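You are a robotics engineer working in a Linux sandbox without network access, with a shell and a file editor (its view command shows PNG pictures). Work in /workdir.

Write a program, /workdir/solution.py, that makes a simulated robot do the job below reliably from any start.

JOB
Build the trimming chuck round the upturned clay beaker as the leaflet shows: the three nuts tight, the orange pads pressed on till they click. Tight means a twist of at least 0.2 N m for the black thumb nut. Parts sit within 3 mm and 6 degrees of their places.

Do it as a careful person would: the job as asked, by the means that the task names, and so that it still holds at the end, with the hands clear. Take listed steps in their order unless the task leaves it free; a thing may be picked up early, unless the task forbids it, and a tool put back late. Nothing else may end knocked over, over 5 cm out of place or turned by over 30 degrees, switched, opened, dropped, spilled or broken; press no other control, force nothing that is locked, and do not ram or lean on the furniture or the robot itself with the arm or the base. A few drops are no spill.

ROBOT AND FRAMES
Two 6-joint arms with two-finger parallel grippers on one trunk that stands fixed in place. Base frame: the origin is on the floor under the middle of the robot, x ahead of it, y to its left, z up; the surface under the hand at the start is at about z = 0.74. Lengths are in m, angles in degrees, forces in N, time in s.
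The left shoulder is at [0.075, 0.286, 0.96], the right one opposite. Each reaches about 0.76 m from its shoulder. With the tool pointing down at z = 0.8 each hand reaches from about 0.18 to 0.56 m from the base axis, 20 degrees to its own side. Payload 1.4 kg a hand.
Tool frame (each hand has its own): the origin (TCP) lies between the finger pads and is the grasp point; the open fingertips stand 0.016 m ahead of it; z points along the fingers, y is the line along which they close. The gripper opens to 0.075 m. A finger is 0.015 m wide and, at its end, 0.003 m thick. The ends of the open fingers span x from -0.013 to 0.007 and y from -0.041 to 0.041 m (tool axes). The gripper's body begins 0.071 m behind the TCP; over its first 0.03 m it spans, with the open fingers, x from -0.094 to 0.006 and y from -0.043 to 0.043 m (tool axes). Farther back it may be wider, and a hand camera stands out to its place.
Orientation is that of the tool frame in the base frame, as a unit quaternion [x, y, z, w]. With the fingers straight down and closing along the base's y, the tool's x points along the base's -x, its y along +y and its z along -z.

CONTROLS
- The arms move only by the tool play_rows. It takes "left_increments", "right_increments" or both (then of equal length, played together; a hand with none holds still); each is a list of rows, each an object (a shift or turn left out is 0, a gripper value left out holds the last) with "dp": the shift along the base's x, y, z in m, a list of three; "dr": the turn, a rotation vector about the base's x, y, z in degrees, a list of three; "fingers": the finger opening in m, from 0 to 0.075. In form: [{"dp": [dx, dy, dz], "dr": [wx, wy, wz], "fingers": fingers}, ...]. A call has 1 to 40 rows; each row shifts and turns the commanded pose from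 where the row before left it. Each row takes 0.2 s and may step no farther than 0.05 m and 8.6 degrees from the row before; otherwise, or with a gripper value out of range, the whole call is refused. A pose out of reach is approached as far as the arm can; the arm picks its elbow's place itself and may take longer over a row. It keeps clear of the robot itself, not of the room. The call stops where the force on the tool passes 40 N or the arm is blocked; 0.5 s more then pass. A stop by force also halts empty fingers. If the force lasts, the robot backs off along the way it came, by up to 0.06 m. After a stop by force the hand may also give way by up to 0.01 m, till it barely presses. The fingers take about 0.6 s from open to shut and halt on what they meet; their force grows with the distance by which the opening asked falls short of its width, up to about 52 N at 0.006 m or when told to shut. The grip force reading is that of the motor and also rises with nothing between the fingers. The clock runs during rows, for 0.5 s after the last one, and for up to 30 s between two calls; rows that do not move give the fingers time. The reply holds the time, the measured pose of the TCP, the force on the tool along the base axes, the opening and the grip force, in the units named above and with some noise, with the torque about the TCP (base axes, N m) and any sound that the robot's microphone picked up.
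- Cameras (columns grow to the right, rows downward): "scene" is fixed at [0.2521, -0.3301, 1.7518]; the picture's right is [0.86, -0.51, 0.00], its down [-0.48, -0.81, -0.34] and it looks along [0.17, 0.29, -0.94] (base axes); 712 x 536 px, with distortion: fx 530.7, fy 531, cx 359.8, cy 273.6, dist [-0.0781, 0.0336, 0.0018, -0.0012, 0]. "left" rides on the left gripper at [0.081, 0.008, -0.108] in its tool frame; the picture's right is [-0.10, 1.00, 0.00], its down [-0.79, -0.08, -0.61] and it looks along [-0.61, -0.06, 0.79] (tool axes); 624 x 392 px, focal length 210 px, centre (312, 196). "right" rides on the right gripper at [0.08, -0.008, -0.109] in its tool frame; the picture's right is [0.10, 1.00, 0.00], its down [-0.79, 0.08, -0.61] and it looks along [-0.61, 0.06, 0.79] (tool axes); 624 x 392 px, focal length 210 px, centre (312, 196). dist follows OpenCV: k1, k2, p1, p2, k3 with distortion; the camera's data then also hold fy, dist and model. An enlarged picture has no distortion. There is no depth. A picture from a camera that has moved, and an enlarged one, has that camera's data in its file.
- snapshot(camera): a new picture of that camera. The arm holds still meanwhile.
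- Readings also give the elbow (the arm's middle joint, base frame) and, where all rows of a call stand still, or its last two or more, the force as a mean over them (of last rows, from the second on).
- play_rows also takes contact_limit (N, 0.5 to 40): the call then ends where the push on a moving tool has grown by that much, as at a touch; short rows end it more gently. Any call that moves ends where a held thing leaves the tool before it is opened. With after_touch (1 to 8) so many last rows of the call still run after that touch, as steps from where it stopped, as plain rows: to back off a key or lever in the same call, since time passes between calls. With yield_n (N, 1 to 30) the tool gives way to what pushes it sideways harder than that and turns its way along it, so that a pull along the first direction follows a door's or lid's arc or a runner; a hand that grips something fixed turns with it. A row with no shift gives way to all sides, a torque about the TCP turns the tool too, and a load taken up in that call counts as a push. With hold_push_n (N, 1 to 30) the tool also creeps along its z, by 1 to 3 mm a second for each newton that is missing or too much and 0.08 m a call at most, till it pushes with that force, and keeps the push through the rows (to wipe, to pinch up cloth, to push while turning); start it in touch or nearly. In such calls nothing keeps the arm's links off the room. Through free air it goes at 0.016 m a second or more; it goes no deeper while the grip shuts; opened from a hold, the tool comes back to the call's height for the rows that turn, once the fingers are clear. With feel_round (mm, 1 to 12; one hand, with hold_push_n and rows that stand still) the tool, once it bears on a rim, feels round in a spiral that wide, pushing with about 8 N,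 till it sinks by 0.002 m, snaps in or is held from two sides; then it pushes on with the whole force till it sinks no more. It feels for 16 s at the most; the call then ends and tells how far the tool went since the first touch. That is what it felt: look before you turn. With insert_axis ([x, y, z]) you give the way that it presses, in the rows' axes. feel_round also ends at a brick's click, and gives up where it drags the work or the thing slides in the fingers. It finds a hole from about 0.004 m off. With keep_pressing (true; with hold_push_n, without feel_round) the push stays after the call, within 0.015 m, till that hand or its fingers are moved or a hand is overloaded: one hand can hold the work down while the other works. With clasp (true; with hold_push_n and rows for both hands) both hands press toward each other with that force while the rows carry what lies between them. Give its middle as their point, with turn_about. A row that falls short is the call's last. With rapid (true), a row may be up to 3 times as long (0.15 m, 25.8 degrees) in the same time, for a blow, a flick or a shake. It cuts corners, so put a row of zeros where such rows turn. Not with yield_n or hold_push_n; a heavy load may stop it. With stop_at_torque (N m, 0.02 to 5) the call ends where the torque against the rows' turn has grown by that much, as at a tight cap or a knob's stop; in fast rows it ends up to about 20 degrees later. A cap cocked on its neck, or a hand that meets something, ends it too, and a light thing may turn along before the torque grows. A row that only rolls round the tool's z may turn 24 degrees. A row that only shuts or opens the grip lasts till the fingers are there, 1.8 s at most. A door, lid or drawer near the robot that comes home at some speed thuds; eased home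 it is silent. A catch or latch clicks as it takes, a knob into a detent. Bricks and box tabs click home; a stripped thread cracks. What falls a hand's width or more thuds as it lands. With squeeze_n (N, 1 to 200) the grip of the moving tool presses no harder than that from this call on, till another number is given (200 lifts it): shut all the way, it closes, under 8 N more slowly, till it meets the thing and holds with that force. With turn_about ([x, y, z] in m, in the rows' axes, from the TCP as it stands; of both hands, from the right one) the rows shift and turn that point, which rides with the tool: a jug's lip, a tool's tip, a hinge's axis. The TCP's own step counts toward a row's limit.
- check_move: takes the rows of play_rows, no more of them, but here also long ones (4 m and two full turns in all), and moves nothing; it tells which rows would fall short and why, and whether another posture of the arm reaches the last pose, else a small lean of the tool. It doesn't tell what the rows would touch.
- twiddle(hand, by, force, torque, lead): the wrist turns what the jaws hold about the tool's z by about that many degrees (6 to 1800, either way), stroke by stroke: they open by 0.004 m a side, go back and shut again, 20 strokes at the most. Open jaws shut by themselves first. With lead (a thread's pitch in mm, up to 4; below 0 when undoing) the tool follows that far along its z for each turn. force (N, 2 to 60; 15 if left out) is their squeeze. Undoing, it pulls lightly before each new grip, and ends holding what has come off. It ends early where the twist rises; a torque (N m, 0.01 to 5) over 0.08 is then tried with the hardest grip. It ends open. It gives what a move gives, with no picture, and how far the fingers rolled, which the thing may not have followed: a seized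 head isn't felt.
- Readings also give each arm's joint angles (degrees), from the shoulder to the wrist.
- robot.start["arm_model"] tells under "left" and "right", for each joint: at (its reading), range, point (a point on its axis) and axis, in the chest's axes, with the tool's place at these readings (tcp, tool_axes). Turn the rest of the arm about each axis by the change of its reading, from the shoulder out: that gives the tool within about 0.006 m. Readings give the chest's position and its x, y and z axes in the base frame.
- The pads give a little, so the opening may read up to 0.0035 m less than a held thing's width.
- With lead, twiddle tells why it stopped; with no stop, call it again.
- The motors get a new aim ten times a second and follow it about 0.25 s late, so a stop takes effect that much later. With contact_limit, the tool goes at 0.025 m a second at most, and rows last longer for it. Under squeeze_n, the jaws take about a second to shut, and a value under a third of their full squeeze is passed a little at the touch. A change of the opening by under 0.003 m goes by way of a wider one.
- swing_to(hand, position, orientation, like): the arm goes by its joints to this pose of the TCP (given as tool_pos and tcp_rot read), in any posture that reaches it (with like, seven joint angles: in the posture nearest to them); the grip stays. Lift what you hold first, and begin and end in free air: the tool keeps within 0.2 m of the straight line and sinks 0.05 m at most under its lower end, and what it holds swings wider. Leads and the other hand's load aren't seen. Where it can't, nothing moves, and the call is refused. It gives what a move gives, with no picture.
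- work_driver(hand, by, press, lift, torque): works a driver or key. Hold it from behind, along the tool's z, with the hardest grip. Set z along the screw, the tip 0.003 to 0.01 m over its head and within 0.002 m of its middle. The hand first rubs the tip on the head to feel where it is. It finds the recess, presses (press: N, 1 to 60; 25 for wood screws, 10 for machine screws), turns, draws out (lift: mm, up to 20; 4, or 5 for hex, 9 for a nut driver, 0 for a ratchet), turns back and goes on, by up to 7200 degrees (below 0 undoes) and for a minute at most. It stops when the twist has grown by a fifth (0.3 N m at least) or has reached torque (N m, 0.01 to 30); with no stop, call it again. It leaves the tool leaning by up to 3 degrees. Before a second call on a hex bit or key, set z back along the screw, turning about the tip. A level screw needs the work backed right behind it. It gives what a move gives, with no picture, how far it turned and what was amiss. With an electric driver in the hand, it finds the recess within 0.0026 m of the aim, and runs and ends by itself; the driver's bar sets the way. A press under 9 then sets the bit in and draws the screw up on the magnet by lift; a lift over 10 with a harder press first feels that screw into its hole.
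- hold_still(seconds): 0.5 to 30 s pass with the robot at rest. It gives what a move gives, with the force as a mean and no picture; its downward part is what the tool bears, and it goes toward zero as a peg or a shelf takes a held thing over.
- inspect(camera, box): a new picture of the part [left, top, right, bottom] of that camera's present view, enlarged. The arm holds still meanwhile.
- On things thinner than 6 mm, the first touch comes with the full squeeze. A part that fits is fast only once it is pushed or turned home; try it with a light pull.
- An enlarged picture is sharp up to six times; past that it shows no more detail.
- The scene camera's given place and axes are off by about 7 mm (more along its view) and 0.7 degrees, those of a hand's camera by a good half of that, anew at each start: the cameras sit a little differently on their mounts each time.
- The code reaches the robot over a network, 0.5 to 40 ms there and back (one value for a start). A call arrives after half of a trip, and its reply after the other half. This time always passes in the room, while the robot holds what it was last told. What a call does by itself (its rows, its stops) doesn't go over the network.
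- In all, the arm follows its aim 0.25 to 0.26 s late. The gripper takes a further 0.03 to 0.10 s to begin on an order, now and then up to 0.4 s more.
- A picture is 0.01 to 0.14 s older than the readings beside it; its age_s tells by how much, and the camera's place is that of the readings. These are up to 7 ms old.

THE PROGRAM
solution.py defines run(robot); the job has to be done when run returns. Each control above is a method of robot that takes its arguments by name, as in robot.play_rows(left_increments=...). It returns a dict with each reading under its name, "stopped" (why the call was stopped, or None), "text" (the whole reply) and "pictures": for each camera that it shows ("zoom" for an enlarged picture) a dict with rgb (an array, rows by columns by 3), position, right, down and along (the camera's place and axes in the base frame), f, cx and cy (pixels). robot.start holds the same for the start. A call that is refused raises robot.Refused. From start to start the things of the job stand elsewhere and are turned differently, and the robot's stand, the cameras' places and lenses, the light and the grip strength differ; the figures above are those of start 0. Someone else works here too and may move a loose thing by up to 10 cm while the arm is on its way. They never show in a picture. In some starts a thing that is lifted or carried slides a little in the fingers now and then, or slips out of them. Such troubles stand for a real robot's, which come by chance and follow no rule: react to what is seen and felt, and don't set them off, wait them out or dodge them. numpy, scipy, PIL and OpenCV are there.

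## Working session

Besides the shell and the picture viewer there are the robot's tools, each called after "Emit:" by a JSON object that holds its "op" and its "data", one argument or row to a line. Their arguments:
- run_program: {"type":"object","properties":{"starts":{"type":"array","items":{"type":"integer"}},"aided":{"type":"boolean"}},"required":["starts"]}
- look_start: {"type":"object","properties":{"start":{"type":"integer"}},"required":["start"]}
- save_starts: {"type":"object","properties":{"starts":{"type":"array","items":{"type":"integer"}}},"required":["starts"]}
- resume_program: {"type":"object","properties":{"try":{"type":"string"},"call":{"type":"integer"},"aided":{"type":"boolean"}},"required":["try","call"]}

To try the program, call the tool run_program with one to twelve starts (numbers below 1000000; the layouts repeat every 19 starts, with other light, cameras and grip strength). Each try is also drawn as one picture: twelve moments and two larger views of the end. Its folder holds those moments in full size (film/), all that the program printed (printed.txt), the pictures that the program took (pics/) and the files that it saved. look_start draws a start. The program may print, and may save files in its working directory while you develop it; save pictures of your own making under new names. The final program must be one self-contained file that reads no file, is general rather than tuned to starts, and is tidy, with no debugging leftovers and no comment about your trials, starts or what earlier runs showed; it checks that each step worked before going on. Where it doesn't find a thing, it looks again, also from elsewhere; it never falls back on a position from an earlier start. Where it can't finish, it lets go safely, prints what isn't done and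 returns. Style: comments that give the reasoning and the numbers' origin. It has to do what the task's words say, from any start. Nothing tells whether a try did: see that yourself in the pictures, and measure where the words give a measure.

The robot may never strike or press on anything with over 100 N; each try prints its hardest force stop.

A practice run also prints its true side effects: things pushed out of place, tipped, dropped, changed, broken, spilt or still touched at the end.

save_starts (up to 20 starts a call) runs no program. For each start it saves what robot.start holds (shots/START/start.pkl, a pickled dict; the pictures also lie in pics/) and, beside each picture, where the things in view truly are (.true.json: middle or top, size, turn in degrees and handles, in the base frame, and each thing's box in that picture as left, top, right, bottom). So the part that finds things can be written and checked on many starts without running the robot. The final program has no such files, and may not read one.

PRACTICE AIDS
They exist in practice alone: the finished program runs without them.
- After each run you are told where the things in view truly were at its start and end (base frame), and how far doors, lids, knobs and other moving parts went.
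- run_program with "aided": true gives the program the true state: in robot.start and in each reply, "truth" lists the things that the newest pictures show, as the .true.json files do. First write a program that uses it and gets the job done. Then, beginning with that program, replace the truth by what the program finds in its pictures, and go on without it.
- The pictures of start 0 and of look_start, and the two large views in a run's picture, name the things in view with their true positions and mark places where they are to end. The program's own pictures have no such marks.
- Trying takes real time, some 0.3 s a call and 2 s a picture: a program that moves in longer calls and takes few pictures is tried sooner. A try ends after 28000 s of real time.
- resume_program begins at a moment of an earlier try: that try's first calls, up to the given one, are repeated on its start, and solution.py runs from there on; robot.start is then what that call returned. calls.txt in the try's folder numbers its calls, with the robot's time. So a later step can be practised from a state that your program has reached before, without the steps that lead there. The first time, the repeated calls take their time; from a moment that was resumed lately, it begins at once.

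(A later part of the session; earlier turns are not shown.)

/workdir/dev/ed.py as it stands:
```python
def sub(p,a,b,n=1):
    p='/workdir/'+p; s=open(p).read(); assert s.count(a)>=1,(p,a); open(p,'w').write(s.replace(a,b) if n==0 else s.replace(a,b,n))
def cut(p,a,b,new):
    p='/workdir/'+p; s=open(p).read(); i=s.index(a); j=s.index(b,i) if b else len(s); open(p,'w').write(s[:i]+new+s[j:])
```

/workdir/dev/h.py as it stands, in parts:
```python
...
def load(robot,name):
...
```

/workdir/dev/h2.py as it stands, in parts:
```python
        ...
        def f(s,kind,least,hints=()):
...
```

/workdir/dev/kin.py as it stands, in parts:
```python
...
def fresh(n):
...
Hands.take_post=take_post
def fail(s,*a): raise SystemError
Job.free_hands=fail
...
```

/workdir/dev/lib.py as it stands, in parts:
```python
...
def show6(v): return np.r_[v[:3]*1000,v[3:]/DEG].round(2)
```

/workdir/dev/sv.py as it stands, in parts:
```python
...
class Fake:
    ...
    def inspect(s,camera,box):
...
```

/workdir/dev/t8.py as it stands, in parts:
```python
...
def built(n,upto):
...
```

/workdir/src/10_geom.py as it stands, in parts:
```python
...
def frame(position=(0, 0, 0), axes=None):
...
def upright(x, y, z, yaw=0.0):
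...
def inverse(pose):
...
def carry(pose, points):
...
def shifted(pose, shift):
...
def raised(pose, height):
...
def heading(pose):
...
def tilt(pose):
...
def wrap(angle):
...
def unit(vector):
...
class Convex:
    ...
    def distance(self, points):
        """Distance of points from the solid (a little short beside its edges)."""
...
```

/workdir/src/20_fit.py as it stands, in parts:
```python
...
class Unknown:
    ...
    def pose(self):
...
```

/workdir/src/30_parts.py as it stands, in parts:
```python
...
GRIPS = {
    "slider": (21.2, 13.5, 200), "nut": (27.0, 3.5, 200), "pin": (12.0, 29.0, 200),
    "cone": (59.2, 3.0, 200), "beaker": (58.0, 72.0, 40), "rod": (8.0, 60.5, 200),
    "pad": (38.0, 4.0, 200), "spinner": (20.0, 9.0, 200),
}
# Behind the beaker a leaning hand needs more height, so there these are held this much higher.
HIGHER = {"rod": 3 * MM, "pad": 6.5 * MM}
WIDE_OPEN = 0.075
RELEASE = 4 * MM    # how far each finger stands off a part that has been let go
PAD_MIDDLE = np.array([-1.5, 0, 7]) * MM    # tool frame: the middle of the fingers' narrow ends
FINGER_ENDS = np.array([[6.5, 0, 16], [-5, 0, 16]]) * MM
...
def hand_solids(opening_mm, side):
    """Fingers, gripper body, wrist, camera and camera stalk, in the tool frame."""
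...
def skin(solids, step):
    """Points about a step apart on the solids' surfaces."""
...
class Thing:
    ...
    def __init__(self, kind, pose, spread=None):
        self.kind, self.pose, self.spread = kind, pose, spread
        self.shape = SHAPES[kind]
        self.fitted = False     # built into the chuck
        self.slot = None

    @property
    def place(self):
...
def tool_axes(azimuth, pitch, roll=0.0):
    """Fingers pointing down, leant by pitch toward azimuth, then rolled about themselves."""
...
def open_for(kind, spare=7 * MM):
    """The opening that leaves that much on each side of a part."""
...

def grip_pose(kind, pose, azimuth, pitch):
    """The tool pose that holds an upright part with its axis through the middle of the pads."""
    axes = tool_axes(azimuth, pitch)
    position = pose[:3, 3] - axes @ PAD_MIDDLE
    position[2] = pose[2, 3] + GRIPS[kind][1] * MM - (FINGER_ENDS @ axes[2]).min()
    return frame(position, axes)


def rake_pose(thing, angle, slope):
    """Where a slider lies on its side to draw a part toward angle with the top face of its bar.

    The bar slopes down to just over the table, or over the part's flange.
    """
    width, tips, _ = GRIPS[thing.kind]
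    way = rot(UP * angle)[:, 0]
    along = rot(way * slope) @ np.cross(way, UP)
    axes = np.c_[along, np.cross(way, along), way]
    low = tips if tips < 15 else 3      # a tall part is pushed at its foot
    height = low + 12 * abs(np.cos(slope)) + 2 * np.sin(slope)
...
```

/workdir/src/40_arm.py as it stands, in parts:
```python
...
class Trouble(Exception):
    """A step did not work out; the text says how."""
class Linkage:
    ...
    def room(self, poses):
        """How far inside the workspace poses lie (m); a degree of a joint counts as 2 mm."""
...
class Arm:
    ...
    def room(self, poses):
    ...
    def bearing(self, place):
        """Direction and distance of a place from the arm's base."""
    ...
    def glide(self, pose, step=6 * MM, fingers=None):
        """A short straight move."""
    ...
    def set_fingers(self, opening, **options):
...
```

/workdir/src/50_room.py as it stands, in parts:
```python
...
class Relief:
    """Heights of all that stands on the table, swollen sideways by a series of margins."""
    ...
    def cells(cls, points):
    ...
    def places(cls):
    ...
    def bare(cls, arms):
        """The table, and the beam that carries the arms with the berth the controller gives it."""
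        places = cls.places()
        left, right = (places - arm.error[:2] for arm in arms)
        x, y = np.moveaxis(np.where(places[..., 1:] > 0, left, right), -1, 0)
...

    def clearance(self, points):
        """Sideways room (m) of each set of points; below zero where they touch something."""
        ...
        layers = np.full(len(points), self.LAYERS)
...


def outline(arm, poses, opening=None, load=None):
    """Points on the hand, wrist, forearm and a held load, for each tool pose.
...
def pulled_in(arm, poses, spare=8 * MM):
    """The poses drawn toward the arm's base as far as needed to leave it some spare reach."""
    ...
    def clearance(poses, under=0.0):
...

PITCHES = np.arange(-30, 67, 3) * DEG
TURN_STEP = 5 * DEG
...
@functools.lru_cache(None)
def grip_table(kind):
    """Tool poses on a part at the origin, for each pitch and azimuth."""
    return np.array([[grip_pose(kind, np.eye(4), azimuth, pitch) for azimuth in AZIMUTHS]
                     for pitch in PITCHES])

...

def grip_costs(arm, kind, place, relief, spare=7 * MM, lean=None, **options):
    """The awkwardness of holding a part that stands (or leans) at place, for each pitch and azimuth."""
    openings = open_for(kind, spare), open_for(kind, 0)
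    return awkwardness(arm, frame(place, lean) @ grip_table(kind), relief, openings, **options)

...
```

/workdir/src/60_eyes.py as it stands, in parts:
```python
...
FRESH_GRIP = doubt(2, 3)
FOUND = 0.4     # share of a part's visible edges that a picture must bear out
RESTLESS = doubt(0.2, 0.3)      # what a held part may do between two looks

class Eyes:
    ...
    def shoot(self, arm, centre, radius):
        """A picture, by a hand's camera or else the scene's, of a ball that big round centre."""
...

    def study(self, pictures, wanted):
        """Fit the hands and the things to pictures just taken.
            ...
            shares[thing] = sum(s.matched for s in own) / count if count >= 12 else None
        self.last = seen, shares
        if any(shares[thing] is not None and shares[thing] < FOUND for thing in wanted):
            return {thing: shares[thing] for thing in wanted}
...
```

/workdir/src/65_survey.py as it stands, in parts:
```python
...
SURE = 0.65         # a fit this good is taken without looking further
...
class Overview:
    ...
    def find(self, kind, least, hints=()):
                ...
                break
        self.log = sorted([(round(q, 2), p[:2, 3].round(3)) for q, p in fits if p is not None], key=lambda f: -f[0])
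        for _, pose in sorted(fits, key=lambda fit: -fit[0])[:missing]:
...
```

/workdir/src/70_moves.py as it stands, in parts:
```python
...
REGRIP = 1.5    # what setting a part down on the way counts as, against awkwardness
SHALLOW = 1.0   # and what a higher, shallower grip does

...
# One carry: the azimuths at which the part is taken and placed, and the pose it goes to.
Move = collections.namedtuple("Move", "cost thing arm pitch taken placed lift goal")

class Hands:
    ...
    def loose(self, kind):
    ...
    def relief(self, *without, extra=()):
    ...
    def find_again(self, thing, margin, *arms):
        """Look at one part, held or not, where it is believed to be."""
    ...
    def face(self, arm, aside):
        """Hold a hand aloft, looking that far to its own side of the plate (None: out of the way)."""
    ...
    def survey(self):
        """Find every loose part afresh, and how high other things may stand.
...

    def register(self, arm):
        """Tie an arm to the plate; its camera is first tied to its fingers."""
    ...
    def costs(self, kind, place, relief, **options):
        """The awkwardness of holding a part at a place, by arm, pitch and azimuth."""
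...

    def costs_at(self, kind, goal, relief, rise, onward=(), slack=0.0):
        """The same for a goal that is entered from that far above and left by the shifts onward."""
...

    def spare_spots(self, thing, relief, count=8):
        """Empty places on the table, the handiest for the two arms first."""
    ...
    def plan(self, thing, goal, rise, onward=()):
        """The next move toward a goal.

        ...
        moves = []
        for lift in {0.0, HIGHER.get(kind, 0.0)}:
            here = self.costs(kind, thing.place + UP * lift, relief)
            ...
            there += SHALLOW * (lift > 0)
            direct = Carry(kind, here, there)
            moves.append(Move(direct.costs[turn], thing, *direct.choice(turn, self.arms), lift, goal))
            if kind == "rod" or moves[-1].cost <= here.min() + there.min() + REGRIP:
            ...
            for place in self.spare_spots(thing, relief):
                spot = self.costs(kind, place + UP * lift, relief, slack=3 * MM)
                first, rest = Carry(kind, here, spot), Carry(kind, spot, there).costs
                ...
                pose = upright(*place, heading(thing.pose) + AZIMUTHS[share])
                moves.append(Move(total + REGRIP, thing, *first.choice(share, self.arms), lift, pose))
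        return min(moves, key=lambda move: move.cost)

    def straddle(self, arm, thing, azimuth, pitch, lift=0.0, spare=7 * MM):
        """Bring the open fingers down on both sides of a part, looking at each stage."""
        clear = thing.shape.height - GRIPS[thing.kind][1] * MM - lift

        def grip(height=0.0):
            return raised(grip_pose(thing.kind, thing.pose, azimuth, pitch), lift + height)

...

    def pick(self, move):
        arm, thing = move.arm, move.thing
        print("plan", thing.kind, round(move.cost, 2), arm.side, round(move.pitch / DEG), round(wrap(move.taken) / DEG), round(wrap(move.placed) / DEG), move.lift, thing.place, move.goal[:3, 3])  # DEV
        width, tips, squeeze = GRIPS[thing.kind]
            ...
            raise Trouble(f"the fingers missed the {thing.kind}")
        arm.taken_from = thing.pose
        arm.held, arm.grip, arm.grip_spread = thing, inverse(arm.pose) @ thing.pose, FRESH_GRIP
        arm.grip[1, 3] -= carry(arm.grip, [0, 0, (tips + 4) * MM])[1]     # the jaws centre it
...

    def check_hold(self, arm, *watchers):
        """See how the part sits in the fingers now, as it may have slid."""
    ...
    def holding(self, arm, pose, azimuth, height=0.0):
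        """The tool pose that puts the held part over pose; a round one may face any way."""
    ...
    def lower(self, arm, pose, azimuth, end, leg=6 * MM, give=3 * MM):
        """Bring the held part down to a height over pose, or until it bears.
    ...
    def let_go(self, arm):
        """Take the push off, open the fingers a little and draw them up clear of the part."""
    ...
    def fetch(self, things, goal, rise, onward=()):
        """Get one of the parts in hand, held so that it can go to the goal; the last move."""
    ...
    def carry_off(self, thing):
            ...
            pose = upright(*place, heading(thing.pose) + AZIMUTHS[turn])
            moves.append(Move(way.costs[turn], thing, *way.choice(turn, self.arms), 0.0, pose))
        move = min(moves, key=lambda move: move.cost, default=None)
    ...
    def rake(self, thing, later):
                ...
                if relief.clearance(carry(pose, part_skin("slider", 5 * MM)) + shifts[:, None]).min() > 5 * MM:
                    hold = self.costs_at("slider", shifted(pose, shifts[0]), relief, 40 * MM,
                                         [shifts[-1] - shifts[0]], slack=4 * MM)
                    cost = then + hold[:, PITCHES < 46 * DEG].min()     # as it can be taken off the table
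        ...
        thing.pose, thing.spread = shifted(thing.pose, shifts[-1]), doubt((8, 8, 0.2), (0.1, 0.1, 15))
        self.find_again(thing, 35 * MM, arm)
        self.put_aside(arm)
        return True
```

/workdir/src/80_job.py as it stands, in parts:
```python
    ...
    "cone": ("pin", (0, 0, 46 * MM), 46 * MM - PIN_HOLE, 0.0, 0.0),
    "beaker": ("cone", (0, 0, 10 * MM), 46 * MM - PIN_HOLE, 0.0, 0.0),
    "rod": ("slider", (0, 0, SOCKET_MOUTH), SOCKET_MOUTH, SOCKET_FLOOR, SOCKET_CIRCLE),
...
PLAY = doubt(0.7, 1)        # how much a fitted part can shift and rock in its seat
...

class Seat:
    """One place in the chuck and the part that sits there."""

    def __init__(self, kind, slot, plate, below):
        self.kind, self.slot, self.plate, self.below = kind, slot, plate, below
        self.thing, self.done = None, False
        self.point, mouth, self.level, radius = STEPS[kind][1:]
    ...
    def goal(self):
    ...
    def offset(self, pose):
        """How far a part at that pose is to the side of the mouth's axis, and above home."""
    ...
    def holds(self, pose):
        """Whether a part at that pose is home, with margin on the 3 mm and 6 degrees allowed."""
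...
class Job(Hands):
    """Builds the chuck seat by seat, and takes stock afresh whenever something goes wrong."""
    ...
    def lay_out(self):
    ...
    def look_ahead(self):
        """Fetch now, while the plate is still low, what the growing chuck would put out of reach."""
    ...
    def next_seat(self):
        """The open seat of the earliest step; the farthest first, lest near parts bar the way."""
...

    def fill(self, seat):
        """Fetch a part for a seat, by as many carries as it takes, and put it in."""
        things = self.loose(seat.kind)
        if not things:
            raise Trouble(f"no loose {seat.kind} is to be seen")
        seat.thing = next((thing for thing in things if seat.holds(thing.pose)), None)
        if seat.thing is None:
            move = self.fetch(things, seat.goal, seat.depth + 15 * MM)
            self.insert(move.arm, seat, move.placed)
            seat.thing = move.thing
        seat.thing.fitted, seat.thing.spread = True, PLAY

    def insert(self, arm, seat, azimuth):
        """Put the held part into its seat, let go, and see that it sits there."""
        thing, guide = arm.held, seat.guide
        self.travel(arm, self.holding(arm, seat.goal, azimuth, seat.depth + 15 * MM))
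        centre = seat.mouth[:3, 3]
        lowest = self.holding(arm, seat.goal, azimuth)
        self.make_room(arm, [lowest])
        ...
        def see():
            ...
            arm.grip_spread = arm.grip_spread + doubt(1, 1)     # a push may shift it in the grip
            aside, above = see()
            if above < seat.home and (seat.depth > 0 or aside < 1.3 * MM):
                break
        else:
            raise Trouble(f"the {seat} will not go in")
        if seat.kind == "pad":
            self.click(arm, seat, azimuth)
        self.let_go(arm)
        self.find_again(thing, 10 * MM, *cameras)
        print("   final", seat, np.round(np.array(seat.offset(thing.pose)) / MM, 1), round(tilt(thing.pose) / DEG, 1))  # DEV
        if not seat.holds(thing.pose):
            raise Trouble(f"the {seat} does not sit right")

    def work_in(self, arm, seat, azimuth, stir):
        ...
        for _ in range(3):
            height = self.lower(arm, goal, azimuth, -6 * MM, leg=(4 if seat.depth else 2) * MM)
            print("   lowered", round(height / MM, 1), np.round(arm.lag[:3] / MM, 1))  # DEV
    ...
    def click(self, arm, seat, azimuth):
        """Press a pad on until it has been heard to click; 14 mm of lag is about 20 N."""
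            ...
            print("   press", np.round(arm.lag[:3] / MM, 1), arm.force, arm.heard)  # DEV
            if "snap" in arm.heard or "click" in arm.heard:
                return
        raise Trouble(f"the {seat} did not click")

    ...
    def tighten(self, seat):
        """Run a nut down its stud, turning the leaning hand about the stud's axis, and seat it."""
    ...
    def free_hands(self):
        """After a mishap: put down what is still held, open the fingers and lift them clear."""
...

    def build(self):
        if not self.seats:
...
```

```bash
cd /workdir/dev; cat > t9.py <<'EOF'
from kin import *
H=fresh(10); a=H.arms[0]; print(a.linkage.limits/DEG, a.linkage.base)
t=min(H.loose('slider'),key=lambda t:t.place[0]); rel=H.relief(t)
for off in (0,0.019):
  print('off',off)
  for p in (-39,-30,-21,-12,0,12):
    s=''
    for az in range(30,200,15):
        P=grip_pose('slider',shifted(t.pose,[-off,0,0]),az*DEG,p*DEG)[None]
        s+=f' {a.room(P)[0]/MM:4.0f}/{rel.clearance(outline(a,P,open_for("slider")))[0]/MM:3.0f}'
    print(f'{p:4d}',s)
g=H.ground; c=Relief.places()
for y in (.42,.44,.45,.46,.47):
    print(y,[round(float(g.ravel()[Relief.cells(np.array([x,y]))]),2) for x in np.arange(0,.22,.02)])
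EOF
python t9.py; cd ..; python - <<'EOF'
import cv2
im=cv2.imread('shots/10/pics/000_scene.png'); cv2.imwrite('tmp/m.png',cv2.resize(im,None,fx=1.3,fy=1.3))
EOF
```

```text
[[-148.  173.]
 [ -88.  118.]
 [   2.  175.]
 [ -88.   88.]
 [   2.  178.]
 [-118.  118.]] [0.06 0.3  0.  ]
off 0
 -39    57/ -2   51/ -2   47/ -2   47/ -2   50/ -2   56/ -2   65/ -2   77/ -2   89/ -2   71/ -2   52/ -2   30/ -2
 -30    74/ -2   68/ -2   65/ -2   65/ -2   67/ -2   73/ -2   81/ -2   91/ -2   77/ -2   61/ -2   44/ -2   25/ -2
 -21    91/ -2   86/ -2   84/ -2   83/ -2   85/ -2   90/ -2   88/ -2   79/ -2   67/ -2   53/ -2   39/ -2   23/ -2
 -12    79/ -2   84/ -2   86/ -2   86/ -2   84/ -2   80/ -2   74/ -2   67/ -2   58/ -2   48/ -2   37/ -2   26/ -2
   0    59/ -2   62/ -2   63/ -2   63/ -2   62/ -2   60/ -2   57/ -2   53/ -2   49/ -2   44/ -2   39/ -2    9/ -2
  12    41/ -2   40/ -2   40/ -2   40/ -2   40/ -2   41/ -2   41/ -2   42/ -2   44/ -2   45/ -2   18/ -2  -13/ -2
off 0.019
 -39    62/ -2   55/ -2   50/ -2   49/ -2   50/ -2   55/ -2   63/ -2   74/ -2   83/ -2   71/ -2   58/ -2   37/ -2
 -30    79/ -2   72/ -2   68/ -2   66/ -2   68/ -2   72/ -2   79/ -2   89/ -2   80/ -2   65/ -2   49/ -2   30/ -2
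 -21    89/ -2   89/ -2   86/ -2   85/ -2   86/ -2   89/ -2   89/ -2   80/ -2   69/ -2   56/ -2   42/ -2   27/ -2
 -12    74/ -2   79/ -2   83/ -2   84/ -2   82/ -2   79/ -2   74/ -2   67/ -2   59/ -2   49/ -2   38/ -2   28/ -2
   0    56/ -2   58/ -2   60/ -2   60/ -2   60/ -2   58/ -2   55/ -2   52/ -2   48/ -2   43/ -2   38/ -2   22/ -2
  12    38/ -2   38/ -2   37/ -2   37/ -2   37/ -2   38/ -2   39/ -2   39/ -2   41/ -2   42/ -2   29/ -2   -1/ -2
0.42 [0.92, 0.92, 0.92, 0.92, 0.92, 0.92, 0.92, 0.92, 0.74, 0.74, 0.74]
0.44 [0.92, 0.92, 0.92, 0.92, 0.92, 0.92, 0.92, 0.92, 0.74, 0.74, 0.74]
0.45 [0.92, 0.92, 0.92, 0.92, 0.92, 0.92, 0.92, 0.92, 0.74, 0.74, 0.74]
0.46 [0.74, 0.74, 0.74, 0.74, 0.74, 0.74, 0.74, 0.74, 0.74, 0.74, 0.74]
0.47 [0.74, 0.74, 0.74, 0.74, 0.74, 0.74, 0.74, 0.74, 0.74, 0.74, 0.74]
```

View /workdir/tmp/m.png

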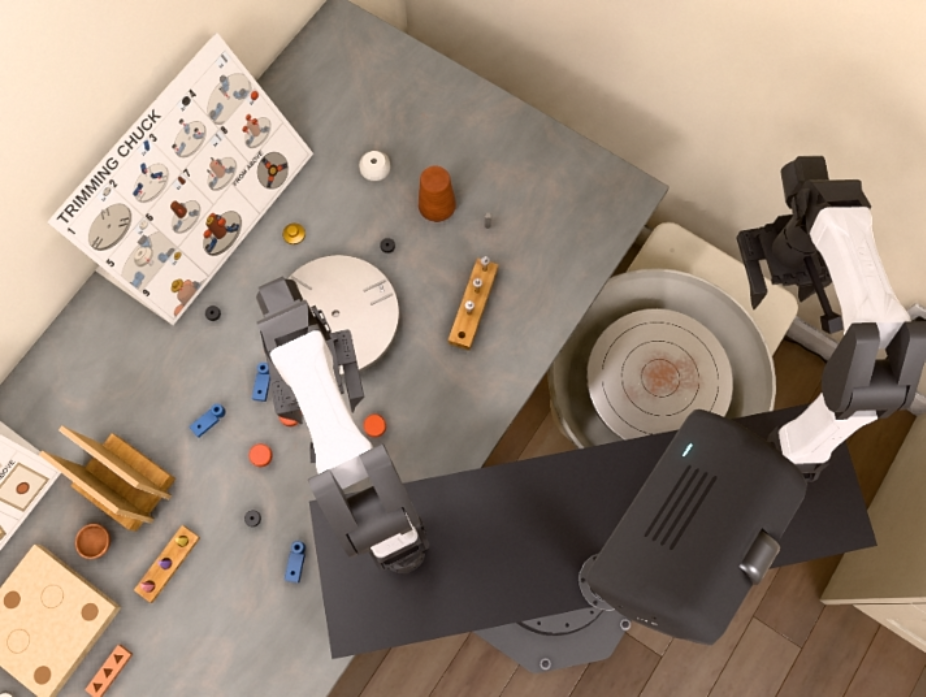

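```bash
cd /workdir/dev; cat > t9.py <<'EOF'
from lib import *
def ray(n,px):
    d=json.load(open(f'/workdir/shots/{n}/pics/000_scene.json'))
    K=np.array([[d['f'],0,d['cx']],[0,d.get('fy',d['f']),d['cy']],[0,0,1]]); u=cv2.undistortPoints(np.array([[px]],float),K,np.array(d['dist']))[0,0]
    r=np.array([d['right'],d['down'],d['along']]).T@[*u,1]; return np.array(d['position']),unit(r)
for n,pts in((10,[(310/1.3,503/1.3),(333/1.3,657/1.3),(876/1.3,545/1.3)]),(15,[((808-700)*712/700,426*712/700),((1243-700)*712/700,361*712/700),((1262-700)*712/700,477*712/700)])):
    for p in pts:
        o,r=ray(n,p); print(n,o,[(o+r*(z-o[2])/r[2]).round(3).tolist() for z in(.8,.85,.9)])
EOF
python t9.py; cd ..; cat > solution.py <<'EOF'
import sys; sys.path.insert(0,'/workdir/dev')
from h2 import *
def run(robot):
    a=Arm(robot,'left')
    def ok(P):
        rows=[];last=a.reading
        for Q in [raised(P,.25),P]:
            g=gap(Q,last); rows.append({'dp':g[:3].tolist(),'dr':(g[3:]/DEG).tolist()}); last=Q
        return 'every row' in robot.check_move(left_increments=rows)['text']
    for x in(.09,.125):
      for p in(-39,-30,-21,-10):
        s=''
        for az in(45,70,90,110,135):
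            lo,hi=.40,.53
            if not ok(grip_pose('slider',upright(x,hi,TABLE),az*DEG,p*DEG)): s+='   --'; continue
            for _ in range(5):
                m=(lo+hi)/2
                if ok(grip_pose('slider',upright(x,m,TABLE),az*DEG,p*DEG)): hi=m
                else: lo=m
            s+=f' {hi*1000:4.0f}'
        print(x,p,s)
EOF
```

```text
10 [-0.05  0.21  2.25] [[0.185, 0.435, 0.8], [0.177, 0.427, 0.85], [0.169, 0.42, 0.9]]
10 [-0.05  0.21  2.25] [[-0.063, 0.434, 0.8], [-0.062, 0.426, 0.85], [-0.062, 0.418, 0.9]]
10 [-0.05  0.21  2.25] [[-0.064, -0.472, 0.8], [-0.063, -0.449, 0.85], [-0.063, -0.425, 0.9]]
15 [ 0.13 -0.04  2.16] [[0.156, 0.458, 0.8], [0.155, 0.439, 0.85], [0.154, 0.421, 0.9]]
15 [ 0.13 -0.04  2.16] [[0.161, -0.44, 0.8], [0.16, -0.426, 0.85], [0.159, -0.411, 0.9]]
15 [ 0.13 -0.04  2.16] [[-0.071, -0.435, 0.8], [-0.064, -0.42, 0.85], [-0.057, -0.406, 0.9]]
```

Emit:
{"op": "run_program", "data": {
  "starts": [10]
}}

```text
start 10: the program ran to its end; ended at 0 s after 40 calls; force stops 0; side effects: none; picture: runs/028_start10/film.png
truly, at the start (base frame, m): chuck plate middle [0.493, 0.352, 0.77], turned -43.0 degrees; centre pin middle [0.624, 0.051, 0.763], turned 36.0 degrees; centring cone middle [0.785, 0.238, 0.752], turned 75.0 degrees; leather-hard beaker middle [0.684, 0.136, 0.792], turned -94.0 degrees; trimming spinner middle [0.676, 0.409, 0.749], turned 126.0 degrees; chuck slider middle [0.084, 0.486, 0.751], turned 159.0 degrees; chuck rod middle [0.453, 0.119, 0.781], turned -29.0 degrees; chuck slider middle [0.353, 0.603, 0.751], turned 121.0 degrees; chuck rod middle [0.492, 0.097, 0.781], turned -29.0 degrees; chuck slider middle [0.402, 0.501, 0.751], turned 162.0 degrees;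 chuck rod middle [0.53, 0.075, 0.781], turned -29.0 degrees; black thumb nut middle [0.616, 0.241, 0.747], turned -163.0 degrees; chuck pad middle [0.286, 0.318, 0.749], turned -84.0 degrees; black thumb nut middle [0.168, 0.548, 0.747], turned -152.0 degrees; chuck pad middle [0.333, 0.46, 0.749], turned 63.0 degrees; black thumb nut middle [0.546, 0.574, 0.747], turned 117.0 degrees
truly, at the end (base frame, m): chuck plate middle [0.493, 0.352, 0.77], turned -43.0 degrees; centre pin middle [0.624, 0.051, 0.763], turned 36.0 degrees; centring cone middle [0.785, 0.238, 0.752], turned 75.0 degrees; leather-hard beaker middle [0.684, 0.136, 0.792], turned -94.0 degrees; trimming spinner middle [0.676, 0.409, 0.749], turned 126.0 degrees; chuck slider middle [0.084, 0.486, 0.751], turned 159.0 degrees; chuck rod middle [0.453, 0.119, 0.781], turned -29.0 degrees; chuck slider middle [0.353, 0.603, 0.751], turned 121.0 degrees; chuck rod middle [0.492, 0.097, 0.781], turned -29.0 degrees; chuck slider middle [0.402, 0.501, 0.751], turned 162.0 degrees; chuck rod middle [0.53, 0.075, 0.781], turned -29.0 degrees; black thumb nut middle [0.616, 0.241, 0.747], turned -163.0 degrees; chuck pad middle [0.286, 0.318, 0.749], turned -84.0 degrees; black thumb nut middle [0.168, 0.548, 0.747], turned -152.0 degrees; chuck pad middle [0.333, 0.46, 0.749], turned 63.0 degrees; black thumb nut middle [0.546, 0.574, 0.747], turned 117.0 degrees
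0.09 -39    --   --   --   --   --
0.09 -30    --   --   --   --   --
0.09 -21    --   --   --   --   --
0.09 -10    --   --   --   --   --
0.125 -39    --   --   --   --   --
0.125 -30    --   --   --   --   --
0.125 -21    --   --   --   --   --
0.125 -10    --   --   --   --   --
```

```bash
cd /workdir; python - <<'EOF'
s=open('solution.py').read()
s=s.replace("for Q in [raised(P,.25),P]:","for Q in [frame((.33,.4,1.0),tool_axes(.4,0)),frame((.2,.58,.95),tool_axes(1.1,0)),shifted(P,[0,.08,.04]),P]:")
s=s.replace("        return 'every row' in robot.check_move(left_increments=rows)['text']","        t=robot.check_move(left_increments=rows)['text']; ok.t=t; return 'every row' in t")
s+="    print(ok.t[:600])\n"
open('solution.py','w').write(s)
EOF
```

```text
(no output)
```

Emit:
{"op": "run_program", "data": {
  "starts": [10]
}}

```text
start 10: the program ran to its end; ended at 1 s after 215 calls; force stops 0; side effects: none; picture: runs/029_start10/film.png
truly, at the start (base frame, m): chuck plate middle [0.493, 0.352, 0.77], turned -43.0 degrees; centre pin middle [0.624, 0.051, 0.763], turned 36.0 degrees; centring cone middle [0.785, 0.238, 0.752], turned 75.0 degrees; leather-hard beaker middle [0.684, 0.136, 0.792], turned -94.0 degrees; trimming spinner middle [0.676, 0.409, 0.749], turned 126.0 degrees; chuck slider middle [0.084, 0.486, 0.751], turned 159.0 degrees; chuck rod middle [0.453, 0.119, 0.781], turned -29.0 degrees; chuck slider middle [0.353, 0.603, 0.751], turned 121.0 degrees; chuck rod middle [0.492, 0.097, 0.781], turned -29.0 degrees; chuck slider middle [0.402, 0.501, 0.751], turned 162.0 degrees; chuck rod middle [0.53, 0.075, 0.781], turned -29.0 degrees; black thumb nut middle [0.616, 0.241, 0.747], turned -163.0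 degrees; chuck pad middle [0.286, 0.318, 0.749], turned -84.0 degrees; black thumb nut middle [0.168, 0.548, 0.747], turned -152.0 degrees; chuck pad middle [0.333, 0.46, 0.749], turned 63.0 degrees; black thumb nut middle [0.546, 0.574, 0.747], turned 117.0 degrees
truly, at the end (base frame, m): chuck plate middle [0.493, 0.352, 0.77], turned -43.0 degrees; centre pin middle [0.624, 0.051, 0.763], turned 36.0 degrees; centring cone middle [0.785, 0.238, 0.752], turned 75.0 degrees; leather-hard beaker middle [0.684, 0.136, 0.792], turned -94.0 degrees; trimming spinner middle [0.676, 0.409, 0.749], turned 126.0 degrees; chuck slider middle [0.084, 0.486, 0.751], turned 159.0 degrees; chuck rod middle [0.453, 0.119, 0.781], turned -29.0 degrees; chuck slider middle [0.353, 0.603, 0.751], turned 121.0 degrees; chuck rod middle [0.492, 0.097, 0.781], turned -29.0 degrees; chuck slider middle [0.402, 0.501, 0.751], turned 162.0 degrees; chuck rod middle [0.53, 0.075, 0.781], turned -29.0 degrees; black thumb nut middle [0.616, 0.241, 0.747], turned -163.0 degrees; chuck pad middle [0.286, 0.318, 0.749], turned -84.0 degrees; black thumb nut middle [0.168, 0.548, 0.747], turned -152.0 degrees; chuck pad middle [0.333, 0.46, 0.749], turned 63.0 degrees; black thumb nut middle [0.546, 0.574, 0.747], turned 117.0 degrees
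0.09 -39   461   --   --   --  457
0.09 -30   465  445  428  445  461
0.09 -21   469  449  432  449  465
0.09 -10   477  453  449  453  473
0.125 -39   453   --   --  437  457
0.125 -30   461  441  428  445  461
0.125 -21   469  445  432  449  465
0.125 -10   473  453  437  453  473
left hand would fall short: row 4 (row 4: the arm would meet the robot's body; short by 0.005 m and 0.0 degrees; no clear posture reaches the last pose from here; it does with the tool turned by [-11.0, -11.0, 0.0] degrees about the base axes)
```

```bash
cd /workdir/dev; python - <<'EOF'
from ed import *
cut('src/50_room.py','        places = cls.places()\n        left','    def clearance','''        x, y = np.moveaxis(cls.places() - np.mean([arm.error[:2] for arm in arms], 0), -1, 0)
        return np.where((x < 0.16) & (np.abs(y) < 0.447), 0.9, TABLE).astype(np.float32)

''')
sub('src/50_room.py','np.arange(-30, 67, 3)','np.arange(-39, 67, 3)')
EOF
python kin.py 10 | cut -c1-400;  head -12 ../tmp/kin_10.txt
cat > t9.py <<'EOF'
from t8 import *
H=built('17','pad'); seat=[s for s in H.seats if s.kind=='pad'][2]; rel=H.relief(); a=H.arms[1]
print(seat.goal[:3,3],H.plate.place,a.bearing(seat.goal[:3,3]),show6(gap(a.pose,a.reading)))
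b=H.loose('beaker') or [t for t in H.things if t.kind=='beaker']; b=b[0]
def exact(P,o):
    pts=carry(inverse(b.pose),carry(P,skin(hand_solids(round(o/MM),'right'),2*MM))) if 0 else carry(inverse(b.pose)@P,SK[o])
    return np.min([s.distance(pts) for s in b.shape.solids],0).min()
SK={o:skin(hand_solids(round(o/MM),'right'),3*MM) for o in(.043,)}
for lift in(0,6.5,9):
  for back in(0,4,7):
    best=[]
    for p in range(18,56,3):
        for az in range(-60,130,5):
            P=shifted(grip_pose('pad',seat.goal,az*DEG,p*DEG),UP*lift*MM-back*MM*rot(UP*az*DEG)[:,0])
            r=min(a.room(P[None])[0],a.room(raised(P,.016)[None])[0])
            if r>-0.02: best.append((min(r,exact(P,.043)),r,p,az))
    m=max(best); print(lift,back,np.round(np.array(m[:2])/MM,1),m[2:])
EOF
python t9.py
```

```text
10 done 16 carries 19 rows 1982 nopost 0 strokes [155, 170, 170] 54s ['push cone [0.81 0.23 0.74] 76.4 210 150 [-47.63 -27.5    0.  ]', 'push cone [0.76 0.2  0.74] 8.0 120 90 [-27.5   47.63   0.  ]']
push cone [0.81 0.23 0.74] 76.4 210 150 [-47.63 -27.5    0.  ]
plan slider 6.93 left -33 -55 125 0.0 [0.39 0.58 0.74] [0.83 0.28 0.78]
   pushed [0. 0. 0.] [-1. -1. -1.]
push cone [0.76 0.2  0.74] 8.0 120 90 [-27.5   47.63   0.  ]
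plan slider 5.21 left -15 -40 -155 0.0 [0.26 0.42 0.74] [0.78 0.16 0.8 ]
   pushed [0. 0. 0.] [-1. -1. -1.]
plan slider 1.51 left 12 85 -30 0.0 [0.44 0.49 0.74] [0.55 0.38 0.78]
plan slider 1.23 left 12 -30 -20 0.0 [0.26 0.42 0.74] [0.53 0.3  0.78]
plan slider 8.34 left -30 130 70 0.0 [0.12 0.47 0.74] [0.26 0.42 0.74]
plan slider 1.15 left 12 -35 30 0.0 [0.26 0.42 0.74] [0.46 0.36 0.78]
plan nut 2.5 left 27 25 10 0.0 [0.57 0.57 0.74] [0.58 0.41 0.79]
   strokes left 42 155
[ 0.64 -0.2   0.84] [ 0.61 -0.16  0.78] (np.float64(0.16774307134117733), np.float64(0.5846146677318173)) [-12.97  -1.2  -10.63   1.88   4.15  -1.16]
0 0 [0.  1.7] (54, 75)
0 4 [2.4 2.5] (45, 70)
0 7 [4.9 8.4] (48, 70)
6.5 0 [0.2 0.2] (54, 75)
6.5 4 [2.8 6.1] (48, 70)
6.5 7 [5.4 6.8] (48, 70)
9 0 [-0.2  3.6] (42, -45)
9 4 [3.  5.5] (48, 70)
9 7 [5.7 6.2] (48, 70)
```

```bash
cd /workdir/dev; python - <<'EOF'
from ed import *
cut('src/30_parts.py','# Behind the beaker','WIDE_OPEN =','''# Close by the beaker the fingers need more room, so there these parts may also be held less
# deeply: so many millimetres higher, and so many nearer to the fingertips.
PLAIN = (0, 0)
SHALLOW_GRIPS = {"rod": [(3, 0)], "pad": [(6.5, 0), (6.5, 4), (6.5, 7)]}
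''')
cut('src/30_parts.py','def grip_pose(','\n\ndef rake_pose','''def grip_pose(kind, pose, azimuth, pitch, depth=PLAIN):
    """The tool pose that holds an upright part, plainly with its axis through the middle of the pads."""
    axes = tool_axes(azimuth, pitch)
    position = pose[:3, 3] - axes @ PAD_MIDDLE - depth[1] * MM * rot(UP * azimuth)[:, 0]
    position[2] = pose[2, 3] + (GRIPS[kind][1] + depth[0]) * MM - (FINGER_ENDS @ axes[2]).min()
    return frame(position, axes)
''')
sub('src/50_room.py','def grip_table(kind):','def grip_table(kind, depth):')
sub('src/50_room.py','np.eye(4), azimuth, pitch) for azimuth','np.eye(4), azimuth, pitch, depth) for azimuth')
sub('src/50_room.py','lean=None, **options','lean=None, depth=PLAIN, **options')
sub('src/50_room.py','grip_table(kind), relief','grip_table(kind, depth), relief')
sub('src/70_moves.py','taken placed lift goal','taken placed depth goal')
sub('src/70_moves.py','SHALLOW = 1.0   # and what a higher, shallower grip does','SHALLOW = 0.15  # and what each millimetre of a shallower grip does')
cut('src/70_moves.py','    def costs_at(','    def spare_spots','''    def costs_at(self, kind, goal, relief, onward=(), **options):
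        """The same for letting go of it at a goal, and at that goal's shifts onward."""
        lean = goal[:3, :3] @ rot(-UP * heading(goal))
        return np.max([self.costs(kind, goal[:3, 3] + shift, relief, spare=RELEASE, lean=lean, **options)
                       for shift in (0, *onward)], 0)

''')
sub('src/70_moves.py','"""The next move toward a goal.','"""The next move toward a goal that is entered from that far above.')
cut('src/70_moves.py','        for lift in {0.0','            direct = ','''        for depth in [PLAIN, *SHALLOW_GRIPS.get(kind, ())]:
            here = self.costs(kind, thing.place, relief, depth=depth)
            there = self.costs_at(kind, goal, relief, onward, rise=rise, depth=depth) + SHALLOW * sum(depth)
''')
sub('src/70_moves.py','self.arms), lift, goal))','self.arms), depth, goal))')
sub('src/70_moves.py','self.costs(kind, place + UP * lift, relief, slack=3 * MM)','self.costs(kind, place, relief, slack=3 * MM, depth=depth)')
sub('src/70_moves.py','self.arms), lift, pose))','self.arms), depth, pose))')
sub('src/70_moves.py','azimuth, pitch, lift=0.0, spare','azimuth, pitch, depth=PLAIN, spare')
sub('src/70_moves.py','thing.shape.height - GRIPS[thing.kind][1] * MM - lift','thing.shape.height - (GRIPS[thing.kind][1] + depth[0]) * MM')
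sub('src/70_moves.py','raised(grip_pose(thing.kind, thing.pose, azimuth, pitch), lift + height)','raised(grip_pose(thing.kind, thing.pose, azimuth, pitch, depth), height)')
sub('src/70_moves.py','move.lift','move.depth',0)
sub('src/70_moves.py','self.arms), 0.0, pose))','self.arms), PLAIN, pose))')
sub('src/70_moves.py','''relief, 40 * MM,
                                         [shifts[-1] - shifts[0]], slack=4 * MM)''','''relief, [shifts[-1] - shifts[0]],
                                         rise=40 * MM, slack=4 * MM)''')
EOF
python kin.py 17 | cut -c1-400;  grep -E "pad|rod" ../tmp/kin_17.txt
```

```text
17 done 16 carries 18 rows 1853 nopost 0 strokes [80, 110, 170] 46s []
plan rod 5.37 right 51 0 -30 (0, 0) [ 0.47 -0.31  0.75] [ 0.64 -0.12  0.78]
plan rod 3.66 right 36 5 30 (0, 0) [ 0.47 -0.27  0.75] [ 0.64 -0.2   0.78]
plan rod 2.07 right 30 -10 5 (0, 0) [ 0.47 -0.36  0.74] [ 0.56 -0.16  0.78]
plan pad 7.94 right 45 40 60 (6.5, 0) [0.46 0.04 0.74] [ 0.64 -0.12  0.84]
plan pad 9.06 right 54 35 70 (6.5, 7) [0.61 0.09 0.74] [ 0.64 -0.2   0.84]
plan pad 3.41 right 45 -5 0 (0, 0) [0.6  0.01 0.74] [ 0.56 -0.16  0.84]
```

```bash
cd /workdir/dev; python - <<'EOF'
from ed import *
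sub('src/30_parts.py','''        self.slot = None
''','''        self.watched = False    # the scene camera has seen it where it is believed to be
''')
sub('src/60_eyes.py','def study(self, pictures, wanted):','def study(self, pictures, wanted, learn=True):')
sub('src/60_eyes.py','        self.last = seen, shares\n        if any(','        self.last = seen, shares  # DEV\n        if not learn or any(')
sub('src/65_survey.py',"for q, p in fits if p is not None], key=lambda f: -f[0])","for q, p in fits if p is not None], key=lambda f: -f[0])  # DEV")
sub('src/70_moves.py','''    def register(self, arm):''','''    def check_table(self):
        """Notice if a loose part has been moved, before an arm can run into it."""
        for thing in self.things:
            if not thing.fitted and thing.kind != "rod":
                picture = self.eyes.shoot(None, thing.middle, thing.shape.reach + 10 * MM)
                share = self.eyes.study([picture], [thing], learn=False)[thing]
                if share is not None and share < GONE and thing.watched:
                    raise Trouble(f"the {thing.kind} has been moved")
                thing.watched |= (share or 0) > SURE

    def register(self, arm):''')
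sub('src/60_eyes.py','RESTLESS =','GONE = 0.25     # and the share that bare table or a shadow may feign\nRESTLESS =')
sub('src/70_moves.py','        arm.taken_from = thing.pose\n','        arm.taken_from, thing.watched = thing.pose, False\n')
sub('src/70_moves.py','''        self.find_again(thing, 35 * MM, arm)
        self.put_aside''','''        thing.watched = False
        self.find_again(thing, 35 * MM, arm)
        self.put_aside''')
sub('src/80_job.py','"beaker": ("cone", (0, 0, 10 * MM),','"beaker": ("plate", (0, 0, 0),')
sub('src/80_job.py','self.thing, self.done = None, False','self.thing, self.done, self.clicked, self.mishaps = None, False, False, 0')
cut('src/80_job.py','    def fill(self, seat):','    def insert(','''    def fill(self, seat):
        """Put a part into a seat, unless one is there already."""
        things = self.loose(seat.kind)
        if not things:
            raise Trouble(f"no loose {seat.kind} is to be seen")
        thing = next((thing for thing in things if seat.holds(thing.pose)), None)
        if thing is None:
            move = self.fetch(things, seat.goal, seat.depth + 15 * MM)
            thing = move.thing
            self.insert(move.arm, seat, move.placed)
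        elif seat.kind == "pad" and not seat.clicked:
            move = self.plan(thing, seat.goal, 15 * MM)
            self.grasp(move)
            self.click(move.arm, seat, move.taken)
            self.let_go(move.arm)
        seat.thing, thing.fitted, thing.spread = thing, True, PLAY

''')
cut('src/80_job.py','            aside, above = see()\n','        if seat.kind == "pad":\n            self.click','''            aside, above = see()
            if above < seat.home:
                break
        else:
            raise Trouble(f"the {seat} will not go in")
        # No snug fit centres the beaker and the spinner, so that is done by eye.
        for enough in np.array([0.7, 0.8, 1.0, 1.2, 1.4]) * MM if seat.kind in ("beaker", "spinner") else ():
            if aside > enough:
                arm.glide(self.holding(arm, seat.goal, azimuth, 2.5 * MM))
                self.lower(arm, seat.goal, azimuth, -0.5 * MM)
                aside, _ = see()
''')
sub('src/80_job.py','height = self.lower(arm, goal, azimuth, -6 * MM, leg=(4 if seat.depth else 2) * MM)','height = self.lower(arm, goal, azimuth, (-2.5 if seat.depth else -0.5) * MM, leg=4 * MM)')
sub('src/80_job.py','''        thing, guide = arm.held, seat.guide
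''','''        thing, guide, arm.heard = arm.held, seat.guide, ""
''')
sub('src/80_job.py','''            if "snap" in arm.heard or "click" in arm.heard:
                return
''','''            seat.clicked = "snap" in arm.heard or "click" in arm.heard
            if seat.clicked:
                return
''')
cut('src/70_moves.py','    def pick(self, move):','    def check_hold','''    def grasp(self, move):
        arm, thing = move.arm, move.thing
        print("plan", thing.kind, round(move.cost, 2), arm.side, round(move.pitch / DEG), round(wrap(move.taken) / DEG), round(wrap(move.placed) / DEG), move.depth, thing.place, move.goal[:3, 3])  # DEV
        width, tips, squeeze = GRIPS[thing.kind]
        self.straddle(arm, thing, move.taken, move.pitch, move.depth)
        arm.set_fingers(0.0, squeeze_n=squeeze)
        if abs(arm.opening - width * MM) > 4.5 * MM:
            raise Trouble(f"the fingers missed the {thing.kind}")
        arm.taken_from, arm.heard, thing.watched = thing.pose, "", False
        arm.held, arm.grip, arm.grip_spread = thing, inverse(arm.pose) @ thing.pose, FRESH_GRIP
        arm.grip[1, 3] -= carry(arm.grip, [0, 0, (tips + 4) * MM])[1]     # the jaws centre it

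    def pick(self, move):
        self.grasp(move)
        move.arm.glide(pulled_in(move.arm, [raised(move.arm.pose, 25 * MM)], 4 * MM)[0])
        self.check_hold(move.arm)

''')
cut('src/80_job.py','    def build(self):',None,'''    def inspect(self):
        """With the hands clear, see that every part that shows still sits in its place."""
        for arm in self.arms:
            self.face(arm, 20 * DEG)
        for seat in self.seats:
            thing = seat.thing
            thing.spread = PLAY
            pictures = [self.eyes.shoot(arm, thing.middle, thing.shape.reach + 30 * MM) for arm in (*self.arms, None)]
            share = self.eyes.study(pictures, [thing])[thing]
            print("   inspect", seat, share, np.round(np.array(seat.offset(thing.pose)) / MM, 1), round(tilt(thing.pose) / DEG, 1))  # DEV
            if seat.kind in ("pad", "spinner") and share is not None and (share < GONE or not seat.holds(thing.pose)):
                seat.thing, seat.done, thing.fitted = None, False, False
                raise Trouble(f"the {seat} has not stayed in its place")

    def build(self):
        """Work through the leaflet; after any mishap, free the hands and take stock afresh."""
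        stale = looked_ahead = False
        if not self.seats:  # DEV
            self.lay_out()
        for _ in range(MISHAPS):
            seat = None
            try:
                if stale:
                    self.free_hands()
                    self.survey()
                if not looked_ahead:
                    self.look_ahead()
                    looked_ahead = True
                while seat := self.next_seat():
                    self.check_table()
                    if seat.thing is None:
                        self.fill(seat)
                    if seat.kind == "nut":
                        self.tighten(seat)
                    seat.done = True
                return self.inspect()
            except Trouble as trouble:
                print(f"!! {seat}: {trouble}")
                stale = True
''')
sub('src/80_job.py','\n\nclass Seat:','MISHAPS = 8\n\n\nclass Seat:')
sub('dev/kin.py','def fail(s,*a)','Hands.check_table=Job.inspect=lambda s: None\ndef fail(s,*a)')
EOF
sed -n 1,30p ../src/80_job.py | tail -14; cd ..; (python dev/kin.py 3 > tmp/k1.txt 2>&1 & python dev/kin.py 12 > tmp/k2.txt 2>&1; wait); cat tmp/k1.txt tmp/k2.txt | cut -c1-300; cp dev/stub_notight.py solution.py
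```

```text
    "spinner": ("beaker", (0, 0, 105 * MM), 105 * MM, 105 * MM, 0.0),
}
PLAY = doubt(0.7, 1)        # how much a fitted part can shift and rock in its seat
THREAD_PITCH = 1 * MM
TIGHT = 0.45                # N m; twice what is asked leaves room for error in the reading
MISHAPS = 8


class Seat:
    """One place in the chuck and the part that sits there."""

    def __init__(self, kind, slot, plate, below):
        self.kind, self.slot, self.plate, self.below = kind, slot, plate, below
        self.thing, self.done, self.clicked, self.mishaps = None, False, False, 0
3 done 16 carries 17 rows 1771 nopost 0 strokes [95, 165, 170] 65s []
12 done 16 carries 18 rows 1796 nopost 0 strokes [65, 135, 170] 45s []
```

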